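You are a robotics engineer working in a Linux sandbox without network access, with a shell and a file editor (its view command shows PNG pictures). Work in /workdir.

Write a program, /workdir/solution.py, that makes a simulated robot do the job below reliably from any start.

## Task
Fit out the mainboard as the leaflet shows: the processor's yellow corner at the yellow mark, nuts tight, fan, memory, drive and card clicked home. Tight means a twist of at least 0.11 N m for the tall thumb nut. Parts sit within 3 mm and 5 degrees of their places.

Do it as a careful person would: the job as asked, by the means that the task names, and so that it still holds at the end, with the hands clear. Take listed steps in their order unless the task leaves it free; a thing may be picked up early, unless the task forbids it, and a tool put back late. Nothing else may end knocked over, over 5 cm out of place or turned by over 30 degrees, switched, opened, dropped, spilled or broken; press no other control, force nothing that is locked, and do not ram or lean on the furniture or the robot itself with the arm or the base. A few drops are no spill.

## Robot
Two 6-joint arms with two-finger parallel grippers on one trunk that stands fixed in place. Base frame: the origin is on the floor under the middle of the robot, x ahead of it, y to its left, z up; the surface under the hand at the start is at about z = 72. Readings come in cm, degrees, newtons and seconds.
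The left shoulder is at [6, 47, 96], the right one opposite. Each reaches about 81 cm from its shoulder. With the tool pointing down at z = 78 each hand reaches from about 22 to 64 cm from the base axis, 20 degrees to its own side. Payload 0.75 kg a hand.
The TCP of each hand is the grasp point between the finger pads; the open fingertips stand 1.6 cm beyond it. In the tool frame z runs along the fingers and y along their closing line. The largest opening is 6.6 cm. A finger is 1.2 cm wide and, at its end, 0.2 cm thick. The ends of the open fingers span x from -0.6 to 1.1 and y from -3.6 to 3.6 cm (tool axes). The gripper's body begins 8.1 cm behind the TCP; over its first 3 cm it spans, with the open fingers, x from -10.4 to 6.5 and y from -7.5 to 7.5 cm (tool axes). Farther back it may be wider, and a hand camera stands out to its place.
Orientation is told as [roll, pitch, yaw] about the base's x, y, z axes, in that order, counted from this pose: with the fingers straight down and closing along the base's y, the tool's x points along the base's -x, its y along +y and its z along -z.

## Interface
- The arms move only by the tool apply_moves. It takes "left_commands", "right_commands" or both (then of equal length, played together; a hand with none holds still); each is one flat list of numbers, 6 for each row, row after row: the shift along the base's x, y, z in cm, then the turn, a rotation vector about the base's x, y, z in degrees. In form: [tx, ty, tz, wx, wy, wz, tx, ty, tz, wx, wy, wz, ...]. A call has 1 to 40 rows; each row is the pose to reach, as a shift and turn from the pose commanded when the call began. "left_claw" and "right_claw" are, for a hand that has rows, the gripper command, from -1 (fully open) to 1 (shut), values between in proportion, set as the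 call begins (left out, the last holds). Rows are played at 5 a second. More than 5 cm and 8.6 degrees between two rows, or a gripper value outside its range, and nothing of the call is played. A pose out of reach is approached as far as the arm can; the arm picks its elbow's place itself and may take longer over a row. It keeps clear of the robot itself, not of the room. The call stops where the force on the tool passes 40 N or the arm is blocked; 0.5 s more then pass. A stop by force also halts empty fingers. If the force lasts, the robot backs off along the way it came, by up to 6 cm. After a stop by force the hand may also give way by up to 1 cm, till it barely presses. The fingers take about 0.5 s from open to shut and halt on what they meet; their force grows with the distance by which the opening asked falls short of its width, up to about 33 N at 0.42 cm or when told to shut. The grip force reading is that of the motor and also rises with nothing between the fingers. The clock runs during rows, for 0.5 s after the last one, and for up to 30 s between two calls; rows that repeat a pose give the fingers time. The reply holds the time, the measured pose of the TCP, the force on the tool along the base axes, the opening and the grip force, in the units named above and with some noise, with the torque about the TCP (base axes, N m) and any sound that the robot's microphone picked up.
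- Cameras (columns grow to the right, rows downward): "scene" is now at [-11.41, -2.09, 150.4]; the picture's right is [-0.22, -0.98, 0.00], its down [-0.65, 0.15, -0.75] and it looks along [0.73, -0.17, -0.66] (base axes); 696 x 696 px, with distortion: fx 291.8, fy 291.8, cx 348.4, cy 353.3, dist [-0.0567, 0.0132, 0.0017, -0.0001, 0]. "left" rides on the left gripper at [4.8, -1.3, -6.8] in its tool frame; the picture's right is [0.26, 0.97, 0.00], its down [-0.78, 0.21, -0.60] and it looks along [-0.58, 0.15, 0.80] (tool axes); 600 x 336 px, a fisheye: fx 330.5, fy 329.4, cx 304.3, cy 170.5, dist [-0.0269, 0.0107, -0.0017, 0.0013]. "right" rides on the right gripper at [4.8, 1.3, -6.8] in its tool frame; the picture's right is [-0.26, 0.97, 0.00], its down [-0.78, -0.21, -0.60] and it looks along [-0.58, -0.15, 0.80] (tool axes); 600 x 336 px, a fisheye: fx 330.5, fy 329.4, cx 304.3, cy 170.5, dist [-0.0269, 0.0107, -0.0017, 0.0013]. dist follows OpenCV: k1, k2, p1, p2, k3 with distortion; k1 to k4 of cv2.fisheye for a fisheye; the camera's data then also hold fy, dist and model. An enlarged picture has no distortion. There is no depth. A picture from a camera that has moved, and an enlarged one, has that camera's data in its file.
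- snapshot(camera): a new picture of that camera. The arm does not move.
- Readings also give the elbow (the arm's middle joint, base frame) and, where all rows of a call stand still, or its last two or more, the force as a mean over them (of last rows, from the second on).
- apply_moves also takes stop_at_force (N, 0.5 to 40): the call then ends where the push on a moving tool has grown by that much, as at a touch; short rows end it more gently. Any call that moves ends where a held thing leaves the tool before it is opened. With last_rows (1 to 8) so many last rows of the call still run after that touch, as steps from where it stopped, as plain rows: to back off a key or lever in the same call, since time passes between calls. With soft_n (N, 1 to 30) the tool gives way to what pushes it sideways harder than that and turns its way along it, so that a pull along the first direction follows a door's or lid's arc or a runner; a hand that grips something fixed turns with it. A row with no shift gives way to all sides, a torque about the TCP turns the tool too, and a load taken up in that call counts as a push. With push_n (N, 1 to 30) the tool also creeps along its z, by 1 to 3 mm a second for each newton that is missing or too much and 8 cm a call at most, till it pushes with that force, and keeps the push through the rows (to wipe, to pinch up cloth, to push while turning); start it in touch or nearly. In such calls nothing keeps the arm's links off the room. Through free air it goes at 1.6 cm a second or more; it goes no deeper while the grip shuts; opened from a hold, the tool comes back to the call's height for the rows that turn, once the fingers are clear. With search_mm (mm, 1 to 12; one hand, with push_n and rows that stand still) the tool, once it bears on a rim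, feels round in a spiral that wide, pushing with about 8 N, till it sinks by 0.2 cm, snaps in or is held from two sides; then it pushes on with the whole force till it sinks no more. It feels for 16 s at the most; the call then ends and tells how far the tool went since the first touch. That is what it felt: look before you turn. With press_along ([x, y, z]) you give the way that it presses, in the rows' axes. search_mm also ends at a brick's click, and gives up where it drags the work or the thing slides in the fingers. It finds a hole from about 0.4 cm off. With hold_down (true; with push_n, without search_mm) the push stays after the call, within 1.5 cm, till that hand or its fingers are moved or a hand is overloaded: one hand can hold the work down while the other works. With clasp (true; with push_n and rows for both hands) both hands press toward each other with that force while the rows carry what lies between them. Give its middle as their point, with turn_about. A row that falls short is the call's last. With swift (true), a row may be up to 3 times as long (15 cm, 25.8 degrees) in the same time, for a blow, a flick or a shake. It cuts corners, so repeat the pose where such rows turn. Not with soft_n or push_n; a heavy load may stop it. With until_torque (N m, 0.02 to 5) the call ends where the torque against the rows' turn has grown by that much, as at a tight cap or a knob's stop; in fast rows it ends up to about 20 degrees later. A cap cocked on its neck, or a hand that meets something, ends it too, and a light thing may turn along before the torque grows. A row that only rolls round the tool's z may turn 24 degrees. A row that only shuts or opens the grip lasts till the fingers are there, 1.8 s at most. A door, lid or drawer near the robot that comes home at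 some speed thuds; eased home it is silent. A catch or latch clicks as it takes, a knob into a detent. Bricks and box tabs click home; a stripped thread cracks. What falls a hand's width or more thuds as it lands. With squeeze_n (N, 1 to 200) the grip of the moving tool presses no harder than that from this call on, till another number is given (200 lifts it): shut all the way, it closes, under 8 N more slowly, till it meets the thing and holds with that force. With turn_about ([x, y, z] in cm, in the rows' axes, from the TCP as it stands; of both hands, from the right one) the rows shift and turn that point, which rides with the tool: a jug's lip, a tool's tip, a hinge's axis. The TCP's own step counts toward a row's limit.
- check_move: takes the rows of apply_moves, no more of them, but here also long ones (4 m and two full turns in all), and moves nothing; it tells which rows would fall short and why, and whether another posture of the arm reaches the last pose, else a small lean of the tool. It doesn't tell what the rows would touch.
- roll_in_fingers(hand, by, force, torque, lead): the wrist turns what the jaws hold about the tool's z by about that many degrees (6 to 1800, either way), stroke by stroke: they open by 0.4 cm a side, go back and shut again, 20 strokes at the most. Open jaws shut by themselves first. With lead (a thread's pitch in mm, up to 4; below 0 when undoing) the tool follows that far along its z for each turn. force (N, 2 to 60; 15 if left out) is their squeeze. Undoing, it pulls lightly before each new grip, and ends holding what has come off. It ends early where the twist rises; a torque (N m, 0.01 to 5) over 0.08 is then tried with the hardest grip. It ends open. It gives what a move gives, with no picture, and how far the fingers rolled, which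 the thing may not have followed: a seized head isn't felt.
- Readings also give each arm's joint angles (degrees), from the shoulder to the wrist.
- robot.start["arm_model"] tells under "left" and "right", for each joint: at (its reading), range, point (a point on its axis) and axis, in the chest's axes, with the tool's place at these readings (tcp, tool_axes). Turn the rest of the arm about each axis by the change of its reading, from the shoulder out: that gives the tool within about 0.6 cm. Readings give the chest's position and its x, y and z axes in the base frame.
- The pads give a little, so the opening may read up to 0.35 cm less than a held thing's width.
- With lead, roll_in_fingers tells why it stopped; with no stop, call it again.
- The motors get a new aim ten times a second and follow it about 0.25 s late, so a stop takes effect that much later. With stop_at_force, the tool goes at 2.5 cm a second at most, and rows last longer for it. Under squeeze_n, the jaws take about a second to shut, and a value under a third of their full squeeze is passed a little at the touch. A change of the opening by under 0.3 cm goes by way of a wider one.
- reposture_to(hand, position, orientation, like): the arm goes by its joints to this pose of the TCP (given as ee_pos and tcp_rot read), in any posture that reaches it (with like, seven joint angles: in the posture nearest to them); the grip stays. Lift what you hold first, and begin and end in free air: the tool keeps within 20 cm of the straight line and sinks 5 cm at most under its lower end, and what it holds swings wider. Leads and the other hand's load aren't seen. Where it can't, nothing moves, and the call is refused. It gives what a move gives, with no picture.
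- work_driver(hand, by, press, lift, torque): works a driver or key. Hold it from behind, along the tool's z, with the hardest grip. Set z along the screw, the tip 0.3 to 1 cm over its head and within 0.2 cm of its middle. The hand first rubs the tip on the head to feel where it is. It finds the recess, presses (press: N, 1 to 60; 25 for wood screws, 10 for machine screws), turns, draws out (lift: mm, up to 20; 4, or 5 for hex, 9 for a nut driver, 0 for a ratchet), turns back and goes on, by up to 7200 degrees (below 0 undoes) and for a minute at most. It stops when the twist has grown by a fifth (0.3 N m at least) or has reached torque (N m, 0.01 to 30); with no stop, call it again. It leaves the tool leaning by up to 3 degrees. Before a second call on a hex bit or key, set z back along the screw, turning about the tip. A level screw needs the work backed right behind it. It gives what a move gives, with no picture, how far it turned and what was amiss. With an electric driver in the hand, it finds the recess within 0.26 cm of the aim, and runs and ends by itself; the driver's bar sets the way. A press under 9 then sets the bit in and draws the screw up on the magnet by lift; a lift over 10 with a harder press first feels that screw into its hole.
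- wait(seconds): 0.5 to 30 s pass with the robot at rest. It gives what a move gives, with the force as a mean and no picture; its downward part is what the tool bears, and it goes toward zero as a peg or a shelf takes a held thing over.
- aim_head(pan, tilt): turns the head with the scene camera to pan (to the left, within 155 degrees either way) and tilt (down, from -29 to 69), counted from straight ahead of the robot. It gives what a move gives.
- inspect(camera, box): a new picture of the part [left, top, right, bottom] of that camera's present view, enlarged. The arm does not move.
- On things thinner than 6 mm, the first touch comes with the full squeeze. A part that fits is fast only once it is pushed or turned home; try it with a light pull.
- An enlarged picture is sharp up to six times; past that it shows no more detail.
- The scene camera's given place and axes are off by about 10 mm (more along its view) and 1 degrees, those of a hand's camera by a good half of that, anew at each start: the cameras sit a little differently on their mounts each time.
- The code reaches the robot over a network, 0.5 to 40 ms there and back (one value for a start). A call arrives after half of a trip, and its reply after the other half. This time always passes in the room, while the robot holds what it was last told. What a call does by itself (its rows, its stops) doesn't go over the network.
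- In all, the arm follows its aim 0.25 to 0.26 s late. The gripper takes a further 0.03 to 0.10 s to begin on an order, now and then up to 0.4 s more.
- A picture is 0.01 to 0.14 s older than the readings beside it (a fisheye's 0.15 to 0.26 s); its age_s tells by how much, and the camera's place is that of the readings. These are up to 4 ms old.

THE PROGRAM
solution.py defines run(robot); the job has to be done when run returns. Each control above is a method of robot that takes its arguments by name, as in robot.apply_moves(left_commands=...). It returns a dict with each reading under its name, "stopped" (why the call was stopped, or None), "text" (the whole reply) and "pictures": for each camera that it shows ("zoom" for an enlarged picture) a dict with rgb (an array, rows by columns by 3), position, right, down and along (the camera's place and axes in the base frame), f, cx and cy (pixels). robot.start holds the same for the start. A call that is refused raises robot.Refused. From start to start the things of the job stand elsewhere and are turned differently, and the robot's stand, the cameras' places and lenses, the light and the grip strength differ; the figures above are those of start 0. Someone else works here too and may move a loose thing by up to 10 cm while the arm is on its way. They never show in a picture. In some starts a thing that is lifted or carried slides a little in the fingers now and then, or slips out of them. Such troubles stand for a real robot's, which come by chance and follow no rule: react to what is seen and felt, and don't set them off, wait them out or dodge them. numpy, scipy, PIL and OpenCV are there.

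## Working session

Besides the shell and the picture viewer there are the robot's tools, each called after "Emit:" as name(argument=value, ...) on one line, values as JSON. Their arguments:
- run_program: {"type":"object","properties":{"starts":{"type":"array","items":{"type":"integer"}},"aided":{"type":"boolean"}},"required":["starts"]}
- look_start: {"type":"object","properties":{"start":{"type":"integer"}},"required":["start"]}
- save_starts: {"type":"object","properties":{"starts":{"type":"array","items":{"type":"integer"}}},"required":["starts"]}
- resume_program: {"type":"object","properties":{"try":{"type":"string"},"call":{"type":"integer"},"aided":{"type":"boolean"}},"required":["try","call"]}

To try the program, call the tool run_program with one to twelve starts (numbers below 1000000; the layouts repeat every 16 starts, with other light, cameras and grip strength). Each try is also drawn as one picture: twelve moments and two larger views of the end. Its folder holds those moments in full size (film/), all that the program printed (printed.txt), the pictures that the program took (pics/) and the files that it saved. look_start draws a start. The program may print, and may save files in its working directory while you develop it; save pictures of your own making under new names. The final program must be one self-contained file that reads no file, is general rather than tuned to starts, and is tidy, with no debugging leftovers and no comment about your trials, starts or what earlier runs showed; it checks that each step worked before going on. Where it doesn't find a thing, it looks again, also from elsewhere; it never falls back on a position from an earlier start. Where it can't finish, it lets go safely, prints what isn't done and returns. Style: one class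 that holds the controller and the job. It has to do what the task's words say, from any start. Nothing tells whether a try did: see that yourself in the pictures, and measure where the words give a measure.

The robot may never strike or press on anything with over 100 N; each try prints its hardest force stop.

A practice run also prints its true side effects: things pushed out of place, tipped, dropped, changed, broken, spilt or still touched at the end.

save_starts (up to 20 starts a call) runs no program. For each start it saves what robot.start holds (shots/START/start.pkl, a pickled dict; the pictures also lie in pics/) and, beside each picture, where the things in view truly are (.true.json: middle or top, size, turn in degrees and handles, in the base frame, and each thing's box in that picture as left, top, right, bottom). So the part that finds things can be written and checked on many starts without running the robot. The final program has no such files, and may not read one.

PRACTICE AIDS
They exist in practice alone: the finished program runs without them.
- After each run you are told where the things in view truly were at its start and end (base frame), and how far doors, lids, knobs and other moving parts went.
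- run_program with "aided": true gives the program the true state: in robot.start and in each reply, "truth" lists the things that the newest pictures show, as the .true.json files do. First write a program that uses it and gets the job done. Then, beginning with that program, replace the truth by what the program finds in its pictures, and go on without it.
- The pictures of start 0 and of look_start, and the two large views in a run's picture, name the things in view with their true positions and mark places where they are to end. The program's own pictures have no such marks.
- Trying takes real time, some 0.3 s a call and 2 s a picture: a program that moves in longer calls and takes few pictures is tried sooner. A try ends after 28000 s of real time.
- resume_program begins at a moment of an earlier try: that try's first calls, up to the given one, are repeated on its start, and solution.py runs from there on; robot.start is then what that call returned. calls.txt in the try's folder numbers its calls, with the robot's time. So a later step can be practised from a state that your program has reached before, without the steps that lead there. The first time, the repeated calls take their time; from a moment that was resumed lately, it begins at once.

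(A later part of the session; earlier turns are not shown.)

View /tmp/m.png

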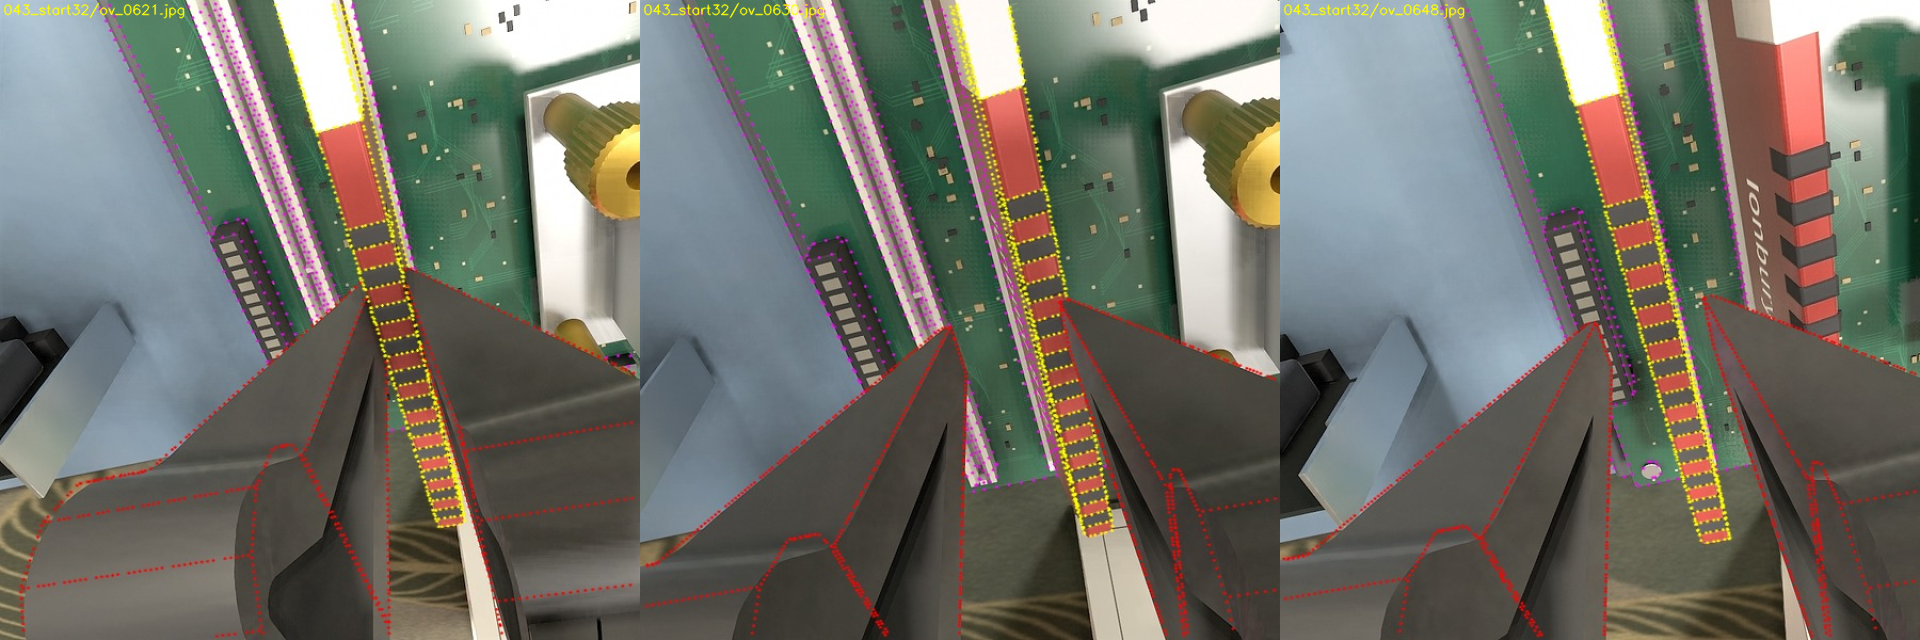

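```bash
cd /workdir; wc -l src/*.py; cat src/f_class.py
```

```text
   73 src/a_geo.py
  129 src/b_solids.py
  143 src/c_models.py
  288 src/d_vision.py
   60 src/e_arm.py
   67 src/e_parts.py
  447 src/f_class.py
  525 src/g_handle.py
 1732 total


# ---------------------------------------------------------------- the controller and the job

# What keeps the joints from their aims: their sag and their dead bands (degrees), the arm's weight and a load (N).
LAG = np.r_[0, -.7, np.zeros(4), .14, 1.2, .3, .08, .16, .11, 4, 0]
LAG_DOUBT = np.r_[.03, .5, .3, .3, .3, .05, .04, .15, .07, .04, .05, .04, 2, 0]
LAG_DRIFT = np.r_[.04, .35, .2, .2, .2, .05, .02, .12, .04, .02, .02, .02, 0, 0]
LAG_NOISE = np.array([.07, .2, .12, .12, .12, .15])
LOAD = 13
STIFFNESS = np.array([3.2, 4.5, 4.5, 1, 1, .3])
ROLL_FRICTION = .03
DETOUR = 4
# What is unknown of each arm: its base's pose, its joints' zeros, its camera's mount, a rest that varies with posture,
# and how the mainboard has slid since it was last seen.
BASE, ZEROS, MOUNT_ERROR, REST, SLIDE = (slice(k, k + 6) for k in range(0, 30, 6))
ERRORS = np.r_[1.2, 1.2, 1.2, .2, .2, 1.2, 1.5, 1, 1, 3, 2, 3, .4, .4, .8, .6, .6, .6, .07, .07, .07, .2, .2, .2, [.001] * 6]


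class Fitter:
    """Fits out the mainboard. It works in the mainboard's frame, and learns each arm's errors from its pictures."""

    def __init__(self, robot):
        self.robot, self.reply = robot, robot.start
        self.scene, self.base, self.kit_pose, self.snaps, self.move = None, np.eye(4), np.eye(4), 0, None
        self.board, self.kit, self.room = shape(mainboard()), shape(kit_board()), shape(surroundings(), 50)
        self.kinds = parts()
        self.things = [Record(kind=kind, form=kind.form, pose=None if k or kind.stands else kind.home, near=kind.home[:3, 3],
                              grip=None, done=False, missed=[], tries=0) for kind in self.kinds for k in range(len(kind.places))]
        chest = pose(self.reply['chest position'], np.transpose(self.reply['chest axes']))
        self.left, self.right = self.hands = [self.new_hand(side, chest) for side in ('left', 'right')]

    def new_hand(self, side, chest):
        arm, camera = arm_of(self.reply['arm_model'][side], chest), view_of(self.reply['pictures'][side])
        tool = self.read_tool(side)
        return Record(side=side, arm=arm, camera=camera, mount=inv(tool) @ camera.pose, aim=tool,
                      q=inverse(arm, tool)[0], row=None, lag=LAG.copy(), lag_doubt=np.diag(LAG_DOUBT ** 2),
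                      gap=OPEN, grasp=None, held=None, source=None, error=0 * ERRORS, doubt=np.diag(ERRORS ** 2),
                      seen_at=np.zeros(6))

    @property
    def bench(self):
        return [(self.board, np.eye(4)), (self.kit, self.kit_pose)]

    # ------------------------------------------------------------ where the hands are

    def read_tool(self, side):
        turn = Rotation.from_euler('xyz', self.reply[side + '_tcp_rot'], degrees=True).as_matrix()
        return pose(self.reply[side + '_ee_pos'], turn @ DOWN)

    def tool(self, hand, q=None, error=None):
        """The true pose of the tool at the given (or present) joint readings."""
        q, error = hand.q if q is None else q, hand.error if error is None else error
        return offset(error[BASE] + error[SLIDE]) @ self.base @ nudge(forward(hand.arm, q + error[ZEROS])[0], error[REST])

    def joints(self, hand, T):
        """The joint readings at which the tool truly is at T, and the room that the arm has there."""
        flange = nudge(inv(offset(hand.error[BASE]) @ self.base) @ T, -hand.error[REST])
        return inverse(hand.arm, flange, hand.error[ZEROS])

    def eye(self, hand, error=None):
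        """The pose of the hand's camera in the tool's frame."""
        return hand.mount @ offset((hand.error if error is None else error)[MOUNT_ERROR])

    # ------------------------------------------------------------ moving

    def spaced(self, hand, path, scale):
        """Rows of joint aims, with more put in where a step would be too long."""
        rows = []
        for start, end in zip([hand.row, *path], path):
            step = step_to(forward(hand.arm, end)[0], forward(hand.arm, start)[0]) / scale
            rows.extend(np.linspace(start, end, int(max(np.linalg.norm(step[:3]) / 4.7, np.linalg.norm(step[3:]) / 8.3)) + 2)[1:])
        return rows

    def command(self, paths, **options):
        """Plays rows of joint aims for one hand or both; tells why they were stopped, if they were."""
        paths = [(hand, self.spaced(hand, path, 3 if 'swift' in options else 1)) for hand, path in paths]
        length = max(len(path) for _, path in paths)
        for first in range(0, length, 40):
            for hand, path in paths:
                aims = [forward(hand.arm, path[min(k, len(path) - 1)])[0] for k in range(first, min(first + 40, length))]
                options[hand.side + '_commands'] = np.ravel([step_to(T, hand.aim) for T in aims]).tolist()
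                options[hand.side + '_claw'] = 1 - 2 * hand.gap / OPEN
                hand.aim, hand.row = aims[-1], path[-1]
            self.take_in(self.robot.apply_moves(**options))
            stopped = self.reply['stopped'] or 'out of reach' in self.reply['text'] and 'out of reach'
            if stopped or 'push_n' in options:
                for hand, _ in paths:
                    self.take_over(hand)
            if stopped:
                return stopped

    def take_in(self, reply):
        self.reply, self.snaps = reply, self.snaps + ('snap' in reply['text'].partition('heard:')[2])
        for hand in self.hands:
            q = np.array(reply[hand.side + '_joint angles'])[JOINTS]
            rest = reply[hand.side + '_ee_pos'] - forward(hand.arm, q)[0][:3, 3]
            hand.q = q + np.linalg.pinv(jacobian(hand.arm, q)[:3], 0.15) @ rest

    def take_over(self, hand):
        """Sets the commanded pose anew, to the one at which the arm rests where it is."""
        hand.row, before = self.aim_for(hand, hand.q), hand.q
        hand.aim = forward(hand.arm, hand.row)[0]
        turn = Rotation.from_matrix(hand.aim[:3, :3] @ DOWN).as_euler('xyz', degrees=True)
        self.take_in(self.robot.reposture_to(hand=hand.side, position=hand.aim[:3, 3].tolist(), orientation=turn.tolist(),
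                                             like=self.reply[hand.side + '_joint angles']))
        self.say('took over', hand.q - before)  #DEV

    def lag_terms(self, hand, q, heading):
        """How each cause of lag adds to the lead that the joints need at q, going the way of heading."""
        lift = jacobian(hand.arm, q)[2] / (100 * DEG * STIFFNESS)
        return np.c_[np.eye(6), np.diag(heading * np.ones(6)), lift, lift]

    def aim_for(self, hand, q, heading=0):
        return q + self.lag_terms(hand, q, heading) @ hand.lag

    def lead_rows(self, hand, path, exact):
        """Rows that draw the joints along a path in spite of their lag; exact ones take up the slack first."""
        steps = np.diff([hand.q, *path], axis=0)
        headings = np.sign(steps) * (np.abs(steps).sum(0) / 0.1).clip(0, 1)
        rows = [self.aim_for(hand, q, heading) for q, heading in zip(path, headings)]
        before = [self.aim_for(hand, hand.q, headings[0])] * exact
        return before + rows + rows[-1:] * 3, headings[-1]

    def follow(self, hand, path, exact=False):
        """Moves through free air along joint rows, comes to rest with the joints unloaded, and learns their lag."""
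        rows, heading = self.lead_rows(hand, path, exact)
        drift = np.abs(path[-1] - hand.q).max() / 60 + 0.01
        stopped = self.command([(hand, rows + [self.aim_for(hand, path[-1])])])
        if stopped:
            raise RuntimeError(stopped)
        hand.lag_doubt += np.diag(LAG_DRIFT ** 2) * drift
        terms = self.lag_terms(hand, path[-1], heading)
        noise = np.diag((LAG_NOISE * (1 if exact else 2)) ** 2 + 100 * (np.abs(heading) < 1))
        miss, weight = path[-1] - hand.q, inv(terms @ hand.lag_doubt @ terms.T + noise)
        gain = hand.lag_doubt @ terms.T @ weight / max(miss @ weight @ miss / 12, 1)
        hand.lag = hand.lag + gain @ miss
        hand.lag_doubt = hand.lag_doubt - gain @ terms @ hand.lag_doubt
        self.say('    follow', int(exact), len(path), 'miss', place(self.tool(hand), TIP) - place(self.tool(hand, path[-1]), TIP), 'dq', hand.q - path[-1], heading.round(1), 'lag', hand.lag[[1, 2, 3, 4, 7, 8, 12]])  #DEV

    def straight(self, hand, goal, speed, start=None):
        """Joint rows for a straight line of the tool, at a speed in cm a second."""
        start = self.tool(hand) if start is None else start
        step = step_to(goal, start)
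        count = int(max(np.linalg.norm(step[:3]) * 5 / speed, np.linalg.norm(step[3:]) / 6)) + 1
        return self.joints(hand, np.array([nudge(start, step * (k + 1) / count) for k in range(count)]))[0]

    def slide(self, hand, goal, speed=4):
        return self.follow(hand, self.straight(hand, goal, speed), exact=speed < 10)

    def come_down(self, hand, goal, point, within):
        """Lowers the tool to a pose, again if need be, till a point of it is within bounds along the axes of approach."""
        axes = approach(goal)
        for _ in range(4):
            if (self.tool(hand) - goal)[:3, 3] @ axes[:, 2] < 0.2:
                self.slide(hand, shifted(goal, 0.7 * axes[:, 2]))
            self.slide(hand, goal)
            miss = np.linalg.norm((place(goal, point) - place(self.tool(hand), point)) @ axes / within)
            if miss < 1:
                break
        return miss

    def sweep(self, hand, start, end):
        """Joint rows between two postures, as few as the limits on a row allow."""
        for count in range(int(np.abs(end - start).max() / 12) + 1, 200):
            path = np.linspace(start, end, count + 1)
            poses = [forward(hand.arm, q)[0] for q in path]
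            steps = np.array([step_to(b, a) for a, b in zip(poses, poses[1:])])
            if np.linalg.norm(steps[:, :3], axis=1).max() < 3.2 and np.linalg.norm(steps[:, 3:], axis=1).max() < 7:
                return path[1:]

    def standing(self, but=None):
        """The shapes and poses of all that stands on the table."""
        return self.bench + [(thing.form, thing.pose) for thing in self.things if thing.pose is not None and thing is not but]

    def clearance(self, points, but=None, wide=1.0):
        return min(distance(self.room, np.eye(4), points, min(wide, 1.5)),
                   *(distance(form, T, points, wide) for form, T in self.standing(but)))

    def body(self, hand):
        """Points on the gripper and on what it holds, in the tool's frame."""
        points = gripper_points(self.opening(hand))
        return points if hand.held is None else np.r_[points, place(hand.held.grip, hand.held.kind.skin)]

    def raised(self, hand, T, rise):
        """T raised, and drawn toward the shoulder as far as the arm needs."""
        inward, ways = unit((place(self.base, hand.arm.shoulder) - T[:3, 3]) * [1, 1, 0]), np.arange(0, 15, .25)
        tries = np.array([shifted(T, max(rise, 0) * Z + way * inward) for way in ways])
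        room = np.minimum(self.joints(hand, tries)[1], min(self.joints(hand, T)[1], 10))
        return tries[np.argmax(room + 9 * room.clip(None, 0) - ways)]

    def route(self, hand, goal):
        """Joint rows to a pose, as low as keeps the gripper and its load clear on the way."""
        start, body, best = self.tool(hand), self.body(hand), None

        def room(path):
            return min((self.clearance(place(self.tool(hand, q), body), wide=2.5) for q in path), default=3)

        least = np.clip(0.8 * room([hand.q, self.joints(hand, goal)[0]]), 0.05, 1.2)
        for level in sorted({T[2, 3] + rise for T in (start, goal) for rise in (0, 3, 6, 10, 15)}):
            up, over = (self.raised(hand, T, level - T[2, 3]) for T in (start, goal))
            ends = self.joints(hand, np.array([up, over]))[0]
            rise = list(self.straight(hand, up, 12)) if level > start[2, 3] else []
            fall = list(self.straight(hand, goal, 12, over)) if level > goal[2, 3] else []
            across = list(self.sweep(hand, *ends))
            clear = min(room([ends[0], *across]) - 1.2, room(rise + fall[:-1]) - least)
            if best is None or clear > best[0]:
                best = clear, np.array(rise + across + fall)
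            if clear >= 0:
                break
        return best[1]

    def parking(self, hand):
        return self.base @ pose(hand.arm.shoulder + [19, 0, 4], DOWN)

    def park(self, *hands):
        self.command([(hand, self.route(hand, self.parking(hand))) for hand in hands])

    def travel(self, hand, goal):
        """Goes to a pose in free air, after the other hand has made room."""
        other = self.other(hand)
        if other.held is None and np.linalg.norm(step_to(self.tool(other), self.parking(other))[:3]) > 8:
            self.park(other)
        return self.follow(hand, self.route(hand, goal))

    def other(self, hand):
        return self.left if hand is self.right else self.right

    # ------------------------------------------------------------ seeing

    def picture(self, hand, points=None):
        """A picture from a hand's camera, enlarged about the given points, with the camera's pose as known."""
        hand.camera.pose = self.tool(hand) @ self.eye(hand)
        if points is None:
            view = view_of(self.robot.snapshot(camera=hand.side)['pictures'][hand.side])
        else:
            view = view_of(self.robot.inspect(camera=hand.side, box=frame(hand.camera, points))['pictures']['zoom'])
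        view.pose, view.gain = hand.camera.pose, hand.camera.gain
        return view

    def learn(self, hand, where, find):
        """Corrects the arm's errors from a shape that is found in a picture, and whose pose there depends on them."""
        prior = where(hand.error)
        slopes = np.transpose([step_to(where(hand.error + 0.01 * e), prior) / 0.01 for e in np.eye(len(ERRORS))])
        cov = slopes @ hand.doubt @ slopes.T + spread(0.01, 0.05)
        found = find(prior, cov)
        self.say('learn', round(found.support, 2), round(found.seen), step_to(found.pose, prior))  #DEV
        if found.support < 0.5:
            return False
        gain = hand.doubt @ slopes.T @ inv(cov)
        for _ in range(3):
            hand.error = hand.error + gain @ step_to(found.pose, where(hand.error)) * 0.97
        hand.doubt = hand.doubt - gain @ (cov - found.cov) @ gain.T
        return True

    def find_fingers(self, hand, views):
        """Learns how the camera sits on the hand from the pose of the open fingers that suits all the views best."""
        jaws, backdrop = shape(fingers(OPEN)), [(shape([box(500, 500, (60, 61), WHITE)], 1000), np.eye(4))]
        for view in views:
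            view.pose = hand.mount

        def find(prior, cov):
            guesses = [fit(view, jaws, prior, cov, backdrop, 6).pose for view in views]
            rounds = [[refine(view, jaws, guess, prior, cov, backdrop, (3, 2)) for view in views] for guess in guesses]
            return max(max(rounds, key=lambda fits: sum(f.support for f in fits)), key=lambda f: f.support)

        return self.learn(hand, lambda error: hand.mount @ inv(self.eye(hand, error)), find)

    def look(self, hand, points=None):
        """Takes a picture and, if the mainboard is in it, sharpens what is known of the hand's pose."""
        view = self.picture(hand, points)
        kept = np.exp(-np.abs(hand.q - hand.seen_at).max() / 25 - 0.05)
        fading = np.ones(len(ERRORS))
        fading[REST] = kept
        hand.error, hand.seen_at = hand.error * fading, hand.q
        hand.doubt = hand.doubt * np.outer(fading, fading) + np.diag((1 - fading ** 2) * ERRORS ** 2)
        jaws, view.placed = shape(fingers(self.opening(hand))), False
        view.jaws = jaws, self.tool(hand)
        others = self.in_the_way(view)
        edges = outline(view, self.board, np.eye(4), others, count=200)
        if (np.abs(edges.points[:, :2]).max(1) < 11).sum() * edges.gap > 1000:
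            for _ in range(2):
                view.placed = self.learn(hand, lambda error: view.pose @ inv(self.tool(hand, None, error) @ self.eye(hand, error)),
                                         lambda prior, cov: fit(view, self.board, prior, cov, others))
                if view.placed:
                    self.follow_board(hand)
                    break
                hand.doubt[REST, REST] += spread(0.3, 1)
        view.pose = hand.camera.pose = self.tool(hand) @ self.eye(hand)
        view.jaws = jaws, self.tool(hand)
        balance(view, self.bench, self.in_the_way(view))
        hand.camera.gain = view.gain
        return view

    def doubt_board(self, shift):
        """Allows for the mainboard having slid by about so much."""
        for hand in self.hands:
            hand.doubt[SLIDE, SLIDE] += spread((1, 1, 0), (0, 0, 3)) * shift ** 2

    def follow_board(self, hand):
        """Takes over the slide of the mainboard that a hand has seen: in its frame, all else has moved."""
        slide, other = offset(hand.error[SLIDE]), self.other(hand)
        self.base, self.kit_pose, self.scene.pose = (slide @ T for T in (self.base, self.kit_pose, self.scene.pose))
        for thing in self.things:
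            if thing.pose is not None and (np.abs(thing.pose[:2, 3]) > self.board.high[1, :2]).any():
                thing.pose = slide @ thing.pose
        if np.abs(hand.error[SLIDE]).max() > .1: self.say('SLID', hand.error[SLIDE], step_to(self.kit_pose, np.eye(4)))  #DEV
        hand.error[SLIDE], left = 0, np.ones(len(ERRORS))
        left[SLIDE] = np.sqrt(np.diag(hand.doubt) / np.diag(other.doubt))[SLIDE].clip(0, 1)
        other.doubt = other.doubt * np.outer(left, left)

    def vantage(self, hand, target, away, twist=0):
        """A pose from which the hand's camera sees a point from about so far away, or None."""
        eye, out = self.eye(hand)[:3, 3], target - place(self.base, hand.arm.shoulder)
        poses, costs = [], []
        for lean in (0, 15, 30, 45):
            for roll in (0, -30, 30, -60, 60):
                turn = pose(turn=np.arctan2(out[1], out[0]) / DEG * Z) @ pose(turn=-lean * Y) @ pose(turn=DOWN)
                turn = turn @ pose(turn=(twist + roll) * Z)
                for extra in (0, 4, 8, 14):
                    poses.append(shifted(turn, target - place(turn, eye + unit(TIP + X - eye) * (away + extra))))
                    costs.append(lean / 30 + abs(roll) / 30 + extra / 4)
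        costs, body = costs + self.reach_cost(hand, np.array(poses)), self.body(hand)
        return next((poses[k] for k in np.argsort(costs)
                     if np.isfinite(costs[k]) and self.clearance(place(poses[k], body)) > 2.9), None)

    def calibrate(self, hand):
        """Looks at the fingers, and at the mainboard from several sides, till the arm's errors are known."""
        views, seen = [view_of(self.robot.start['pictures'][hand.side]), self.picture(hand)], 0
        for twist, away in ((-50, 24), (50, 19), (0, 21), (-80, 20), (80, 23)):
            self.travel(hand, self.vantage(hand, BOARD_TOP * Z, away, twist))
            if views and self.find_fingers(hand, views + [self.picture(hand)]):
                views = []
            seen += not views and self.look(hand).placed
            if seen == 2:
                return
        raise RuntimeError(f"the {hand.side} camera doesn't find the mainboard")

    def opening(self, hand):
        return hand.gap if hand.held is None else self.reply[hand.side + '_finger_gap']

    def holder(self, thing):
        return next((hand for hand in self.hands if hand.held is thing), None)

    def pose_of(self, thing):
        holder = self.holder(thing)
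        return thing.pose if holder is None else self.tool(holder) @ thing.grip

    def in_the_way(self, view, but=None):
        """The shapes that may hide something in a view."""
        found = [(thing.form, self.pose_of(thing)) for thing in self.things if thing is not but]
        found += [(shape(gripper(self.opening(hand)), 9), self.tool(hand)) for hand in self.hands
                  if hand.held and view.pose is not hand.camera.pose]
        found = [(form, T) for form, T in found
                 if T is not None and in_picture(view, project(view, place(T, form.corners)), -20).any()]
        return found + ([view.jaws] if view.jaws else [])

    # ------------------------------------------------------------ finding the mainboard and the parts

    def scene_view(self, middle):
        """An enlarged picture from the head of the region round a point."""
        box = frame(self.scene, middle + [(x, y, z) for x, y in square(16, 17) for z in (-1, 3)])
        view = view_of(self.robot.inspect(camera='scene', box=box)['pictures']['zoom'])
        view.pose, view.gain, view.middle = self.scene.pose, self.scene.gain, middle
        return view

    def find_board(self):
        """Sets up the mainboard's frame from the head's pictures, and gives the pictures."""
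        for pan in (None, 0, -25, 25):
            if pan is not None:
                self.take_in(self.robot.aim_head(pan=pan, tilt=50))
            self.scene = view_of(self.robot.snapshot(camera='scene')['pictures']['scene'])
            found = search(self.scene, self.board, [0 * Z], 360, np.array([45, 0, TABLE + KIT_TOP]), 40)
            self.say('board', found.score)  #DEV
            if found.score > 0.15:
                break
        else:
            raise RuntimeError("the mainboard isn't in sight")
        given, bench, cov, views = self.scene.pose, shape(mainboard() + kit_board()), spread(1, 1.5), []
        for middle in REGIONS:
            self.scene.pose = inv(found.pose) @ self.scene.pose
            views.append(self.scene_view(middle))
            found = fit(views[-1], bench, np.eye(4), cov)
            cov = found.cov
        self.scene.pose = inv(found.pose) @ self.scene.pose
        level = pose(turn=step_to(given, self.scene.pose)[5] * Z)
        ray = -place(level, self.scene.pose[:3, 3])
        self.base = inv(shifted(level, given[:3, 3] + ray * (TABLE - given[2, 3]) / ray[2]))
        for view in views:
            view.pose = self.scene.pose
        return views

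    def lookouts(self, near, views):
        """Ever more pictures in which a thing may be: the given ones, one round where it was, and some from the hands."""
        yield from sorted(views, key=lambda view: np.linalg.norm(view.middle - near))
        yield self.scene_view(near)
        for middle in (near, *(region - 6 * X for region in REGIONS)):
            hand = min(self.hands, key=lambda hand: np.linalg.norm(place(self.base, hand.arm.shoulder) - middle))
            hand.gap, outlook = OPEN, self.vantage(hand, middle, 32)
            if outlook is not None:
                self.travel(hand, outlook)
                yield Record(**vars(self.look(hand)), middle=middle)

    def come_to_rest(self, thing, T, view):
        """Settles how far from the camera a thing is: it stands in a holder or rests on what is under it."""
        ray = place(T, thing.form.centre) - view.pose[:3, 3]
        low = shifted(T, ray * (KIT_TOP - T[2, 3]) / ray[2])
        if T[2, 2] > 0.99 and np.linalg.norm(HOLDERS - (inv(self.kit_pose) @ low)[:2, 3], axis=1).min() < 0.6:
            return pose(low[:3, 3], step_to(T, np.eye(4))[5] * Z)
        return lower_along(thing.form, T, ray, height_map(self.standing(thing)))

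    def credible(self, thing, found):
        """Whether a find is good enough; it must be better where a hand has looked for the thing in vain."""
        return found.score > 0.1 and found.score > (0.1 if found.support > 0.8 else 0.2) + 0.05 * sum(
            np.linalg.norm(place(found.pose, thing.form.centre) - spot) < 2.5 for spot in thing.missed)

    def find(self, thing, views):
        """Looks for a thing in one picture after another."""
        for view in self.lookouts(thing.near, views):
            for turns, period in thing.kind.rests:
                found = search(view, thing.form, turns, period, view.middle, 20, self.in_the_way(view, thing))
                self.say('search', thing.kind.name, view.middle, len(turns), round(float(found.score), 2))  #DEV
                if self.credible(thing, found):
                    thing.pose = self.come_to_rest(thing, found.pose, view)
                    self.say('found', thing.pose[:3, 3], step_to(thing.pose, np.eye(4))[3:])  #DEV
                    return
        raise RuntimeError(f"a {thing.kind.name} isn't in sight")

    def survey(self, views):
        """Finds the parts that have yet to be fitted, and checks those that were found before."""
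        for view in views:
            balance(view, self.bench, self.in_the_way(view))
        self.scene.gain = views[0].gain
        loose = [thing for thing in self.things if not thing.done]
        for thing in loose:
            if thing.pose is not None:
                thing.near = np.r_[thing.pose[:2, 3], KIT_TOP]
                view = min(views, key=lambda view: np.linalg.norm(view.middle - thing.near))
                found = judge(view, thing.form, thing.pose, spread(0.4, 1), spread(0.6, 8), self.in_the_way(view, thing))
                self.say('check', thing.kind.name, round(float(found.score), 2))  #DEV
                if self.credible(thing, found):
                    thing.pose = self.come_to_rest(thing, found.pose, view)
                elif found.score < 0.11 or self.move is None or thing is self.move.thing:
                    thing.pose = None
        for thing in loose:
            if thing.pose is None:
                self.find(thing, views)
```

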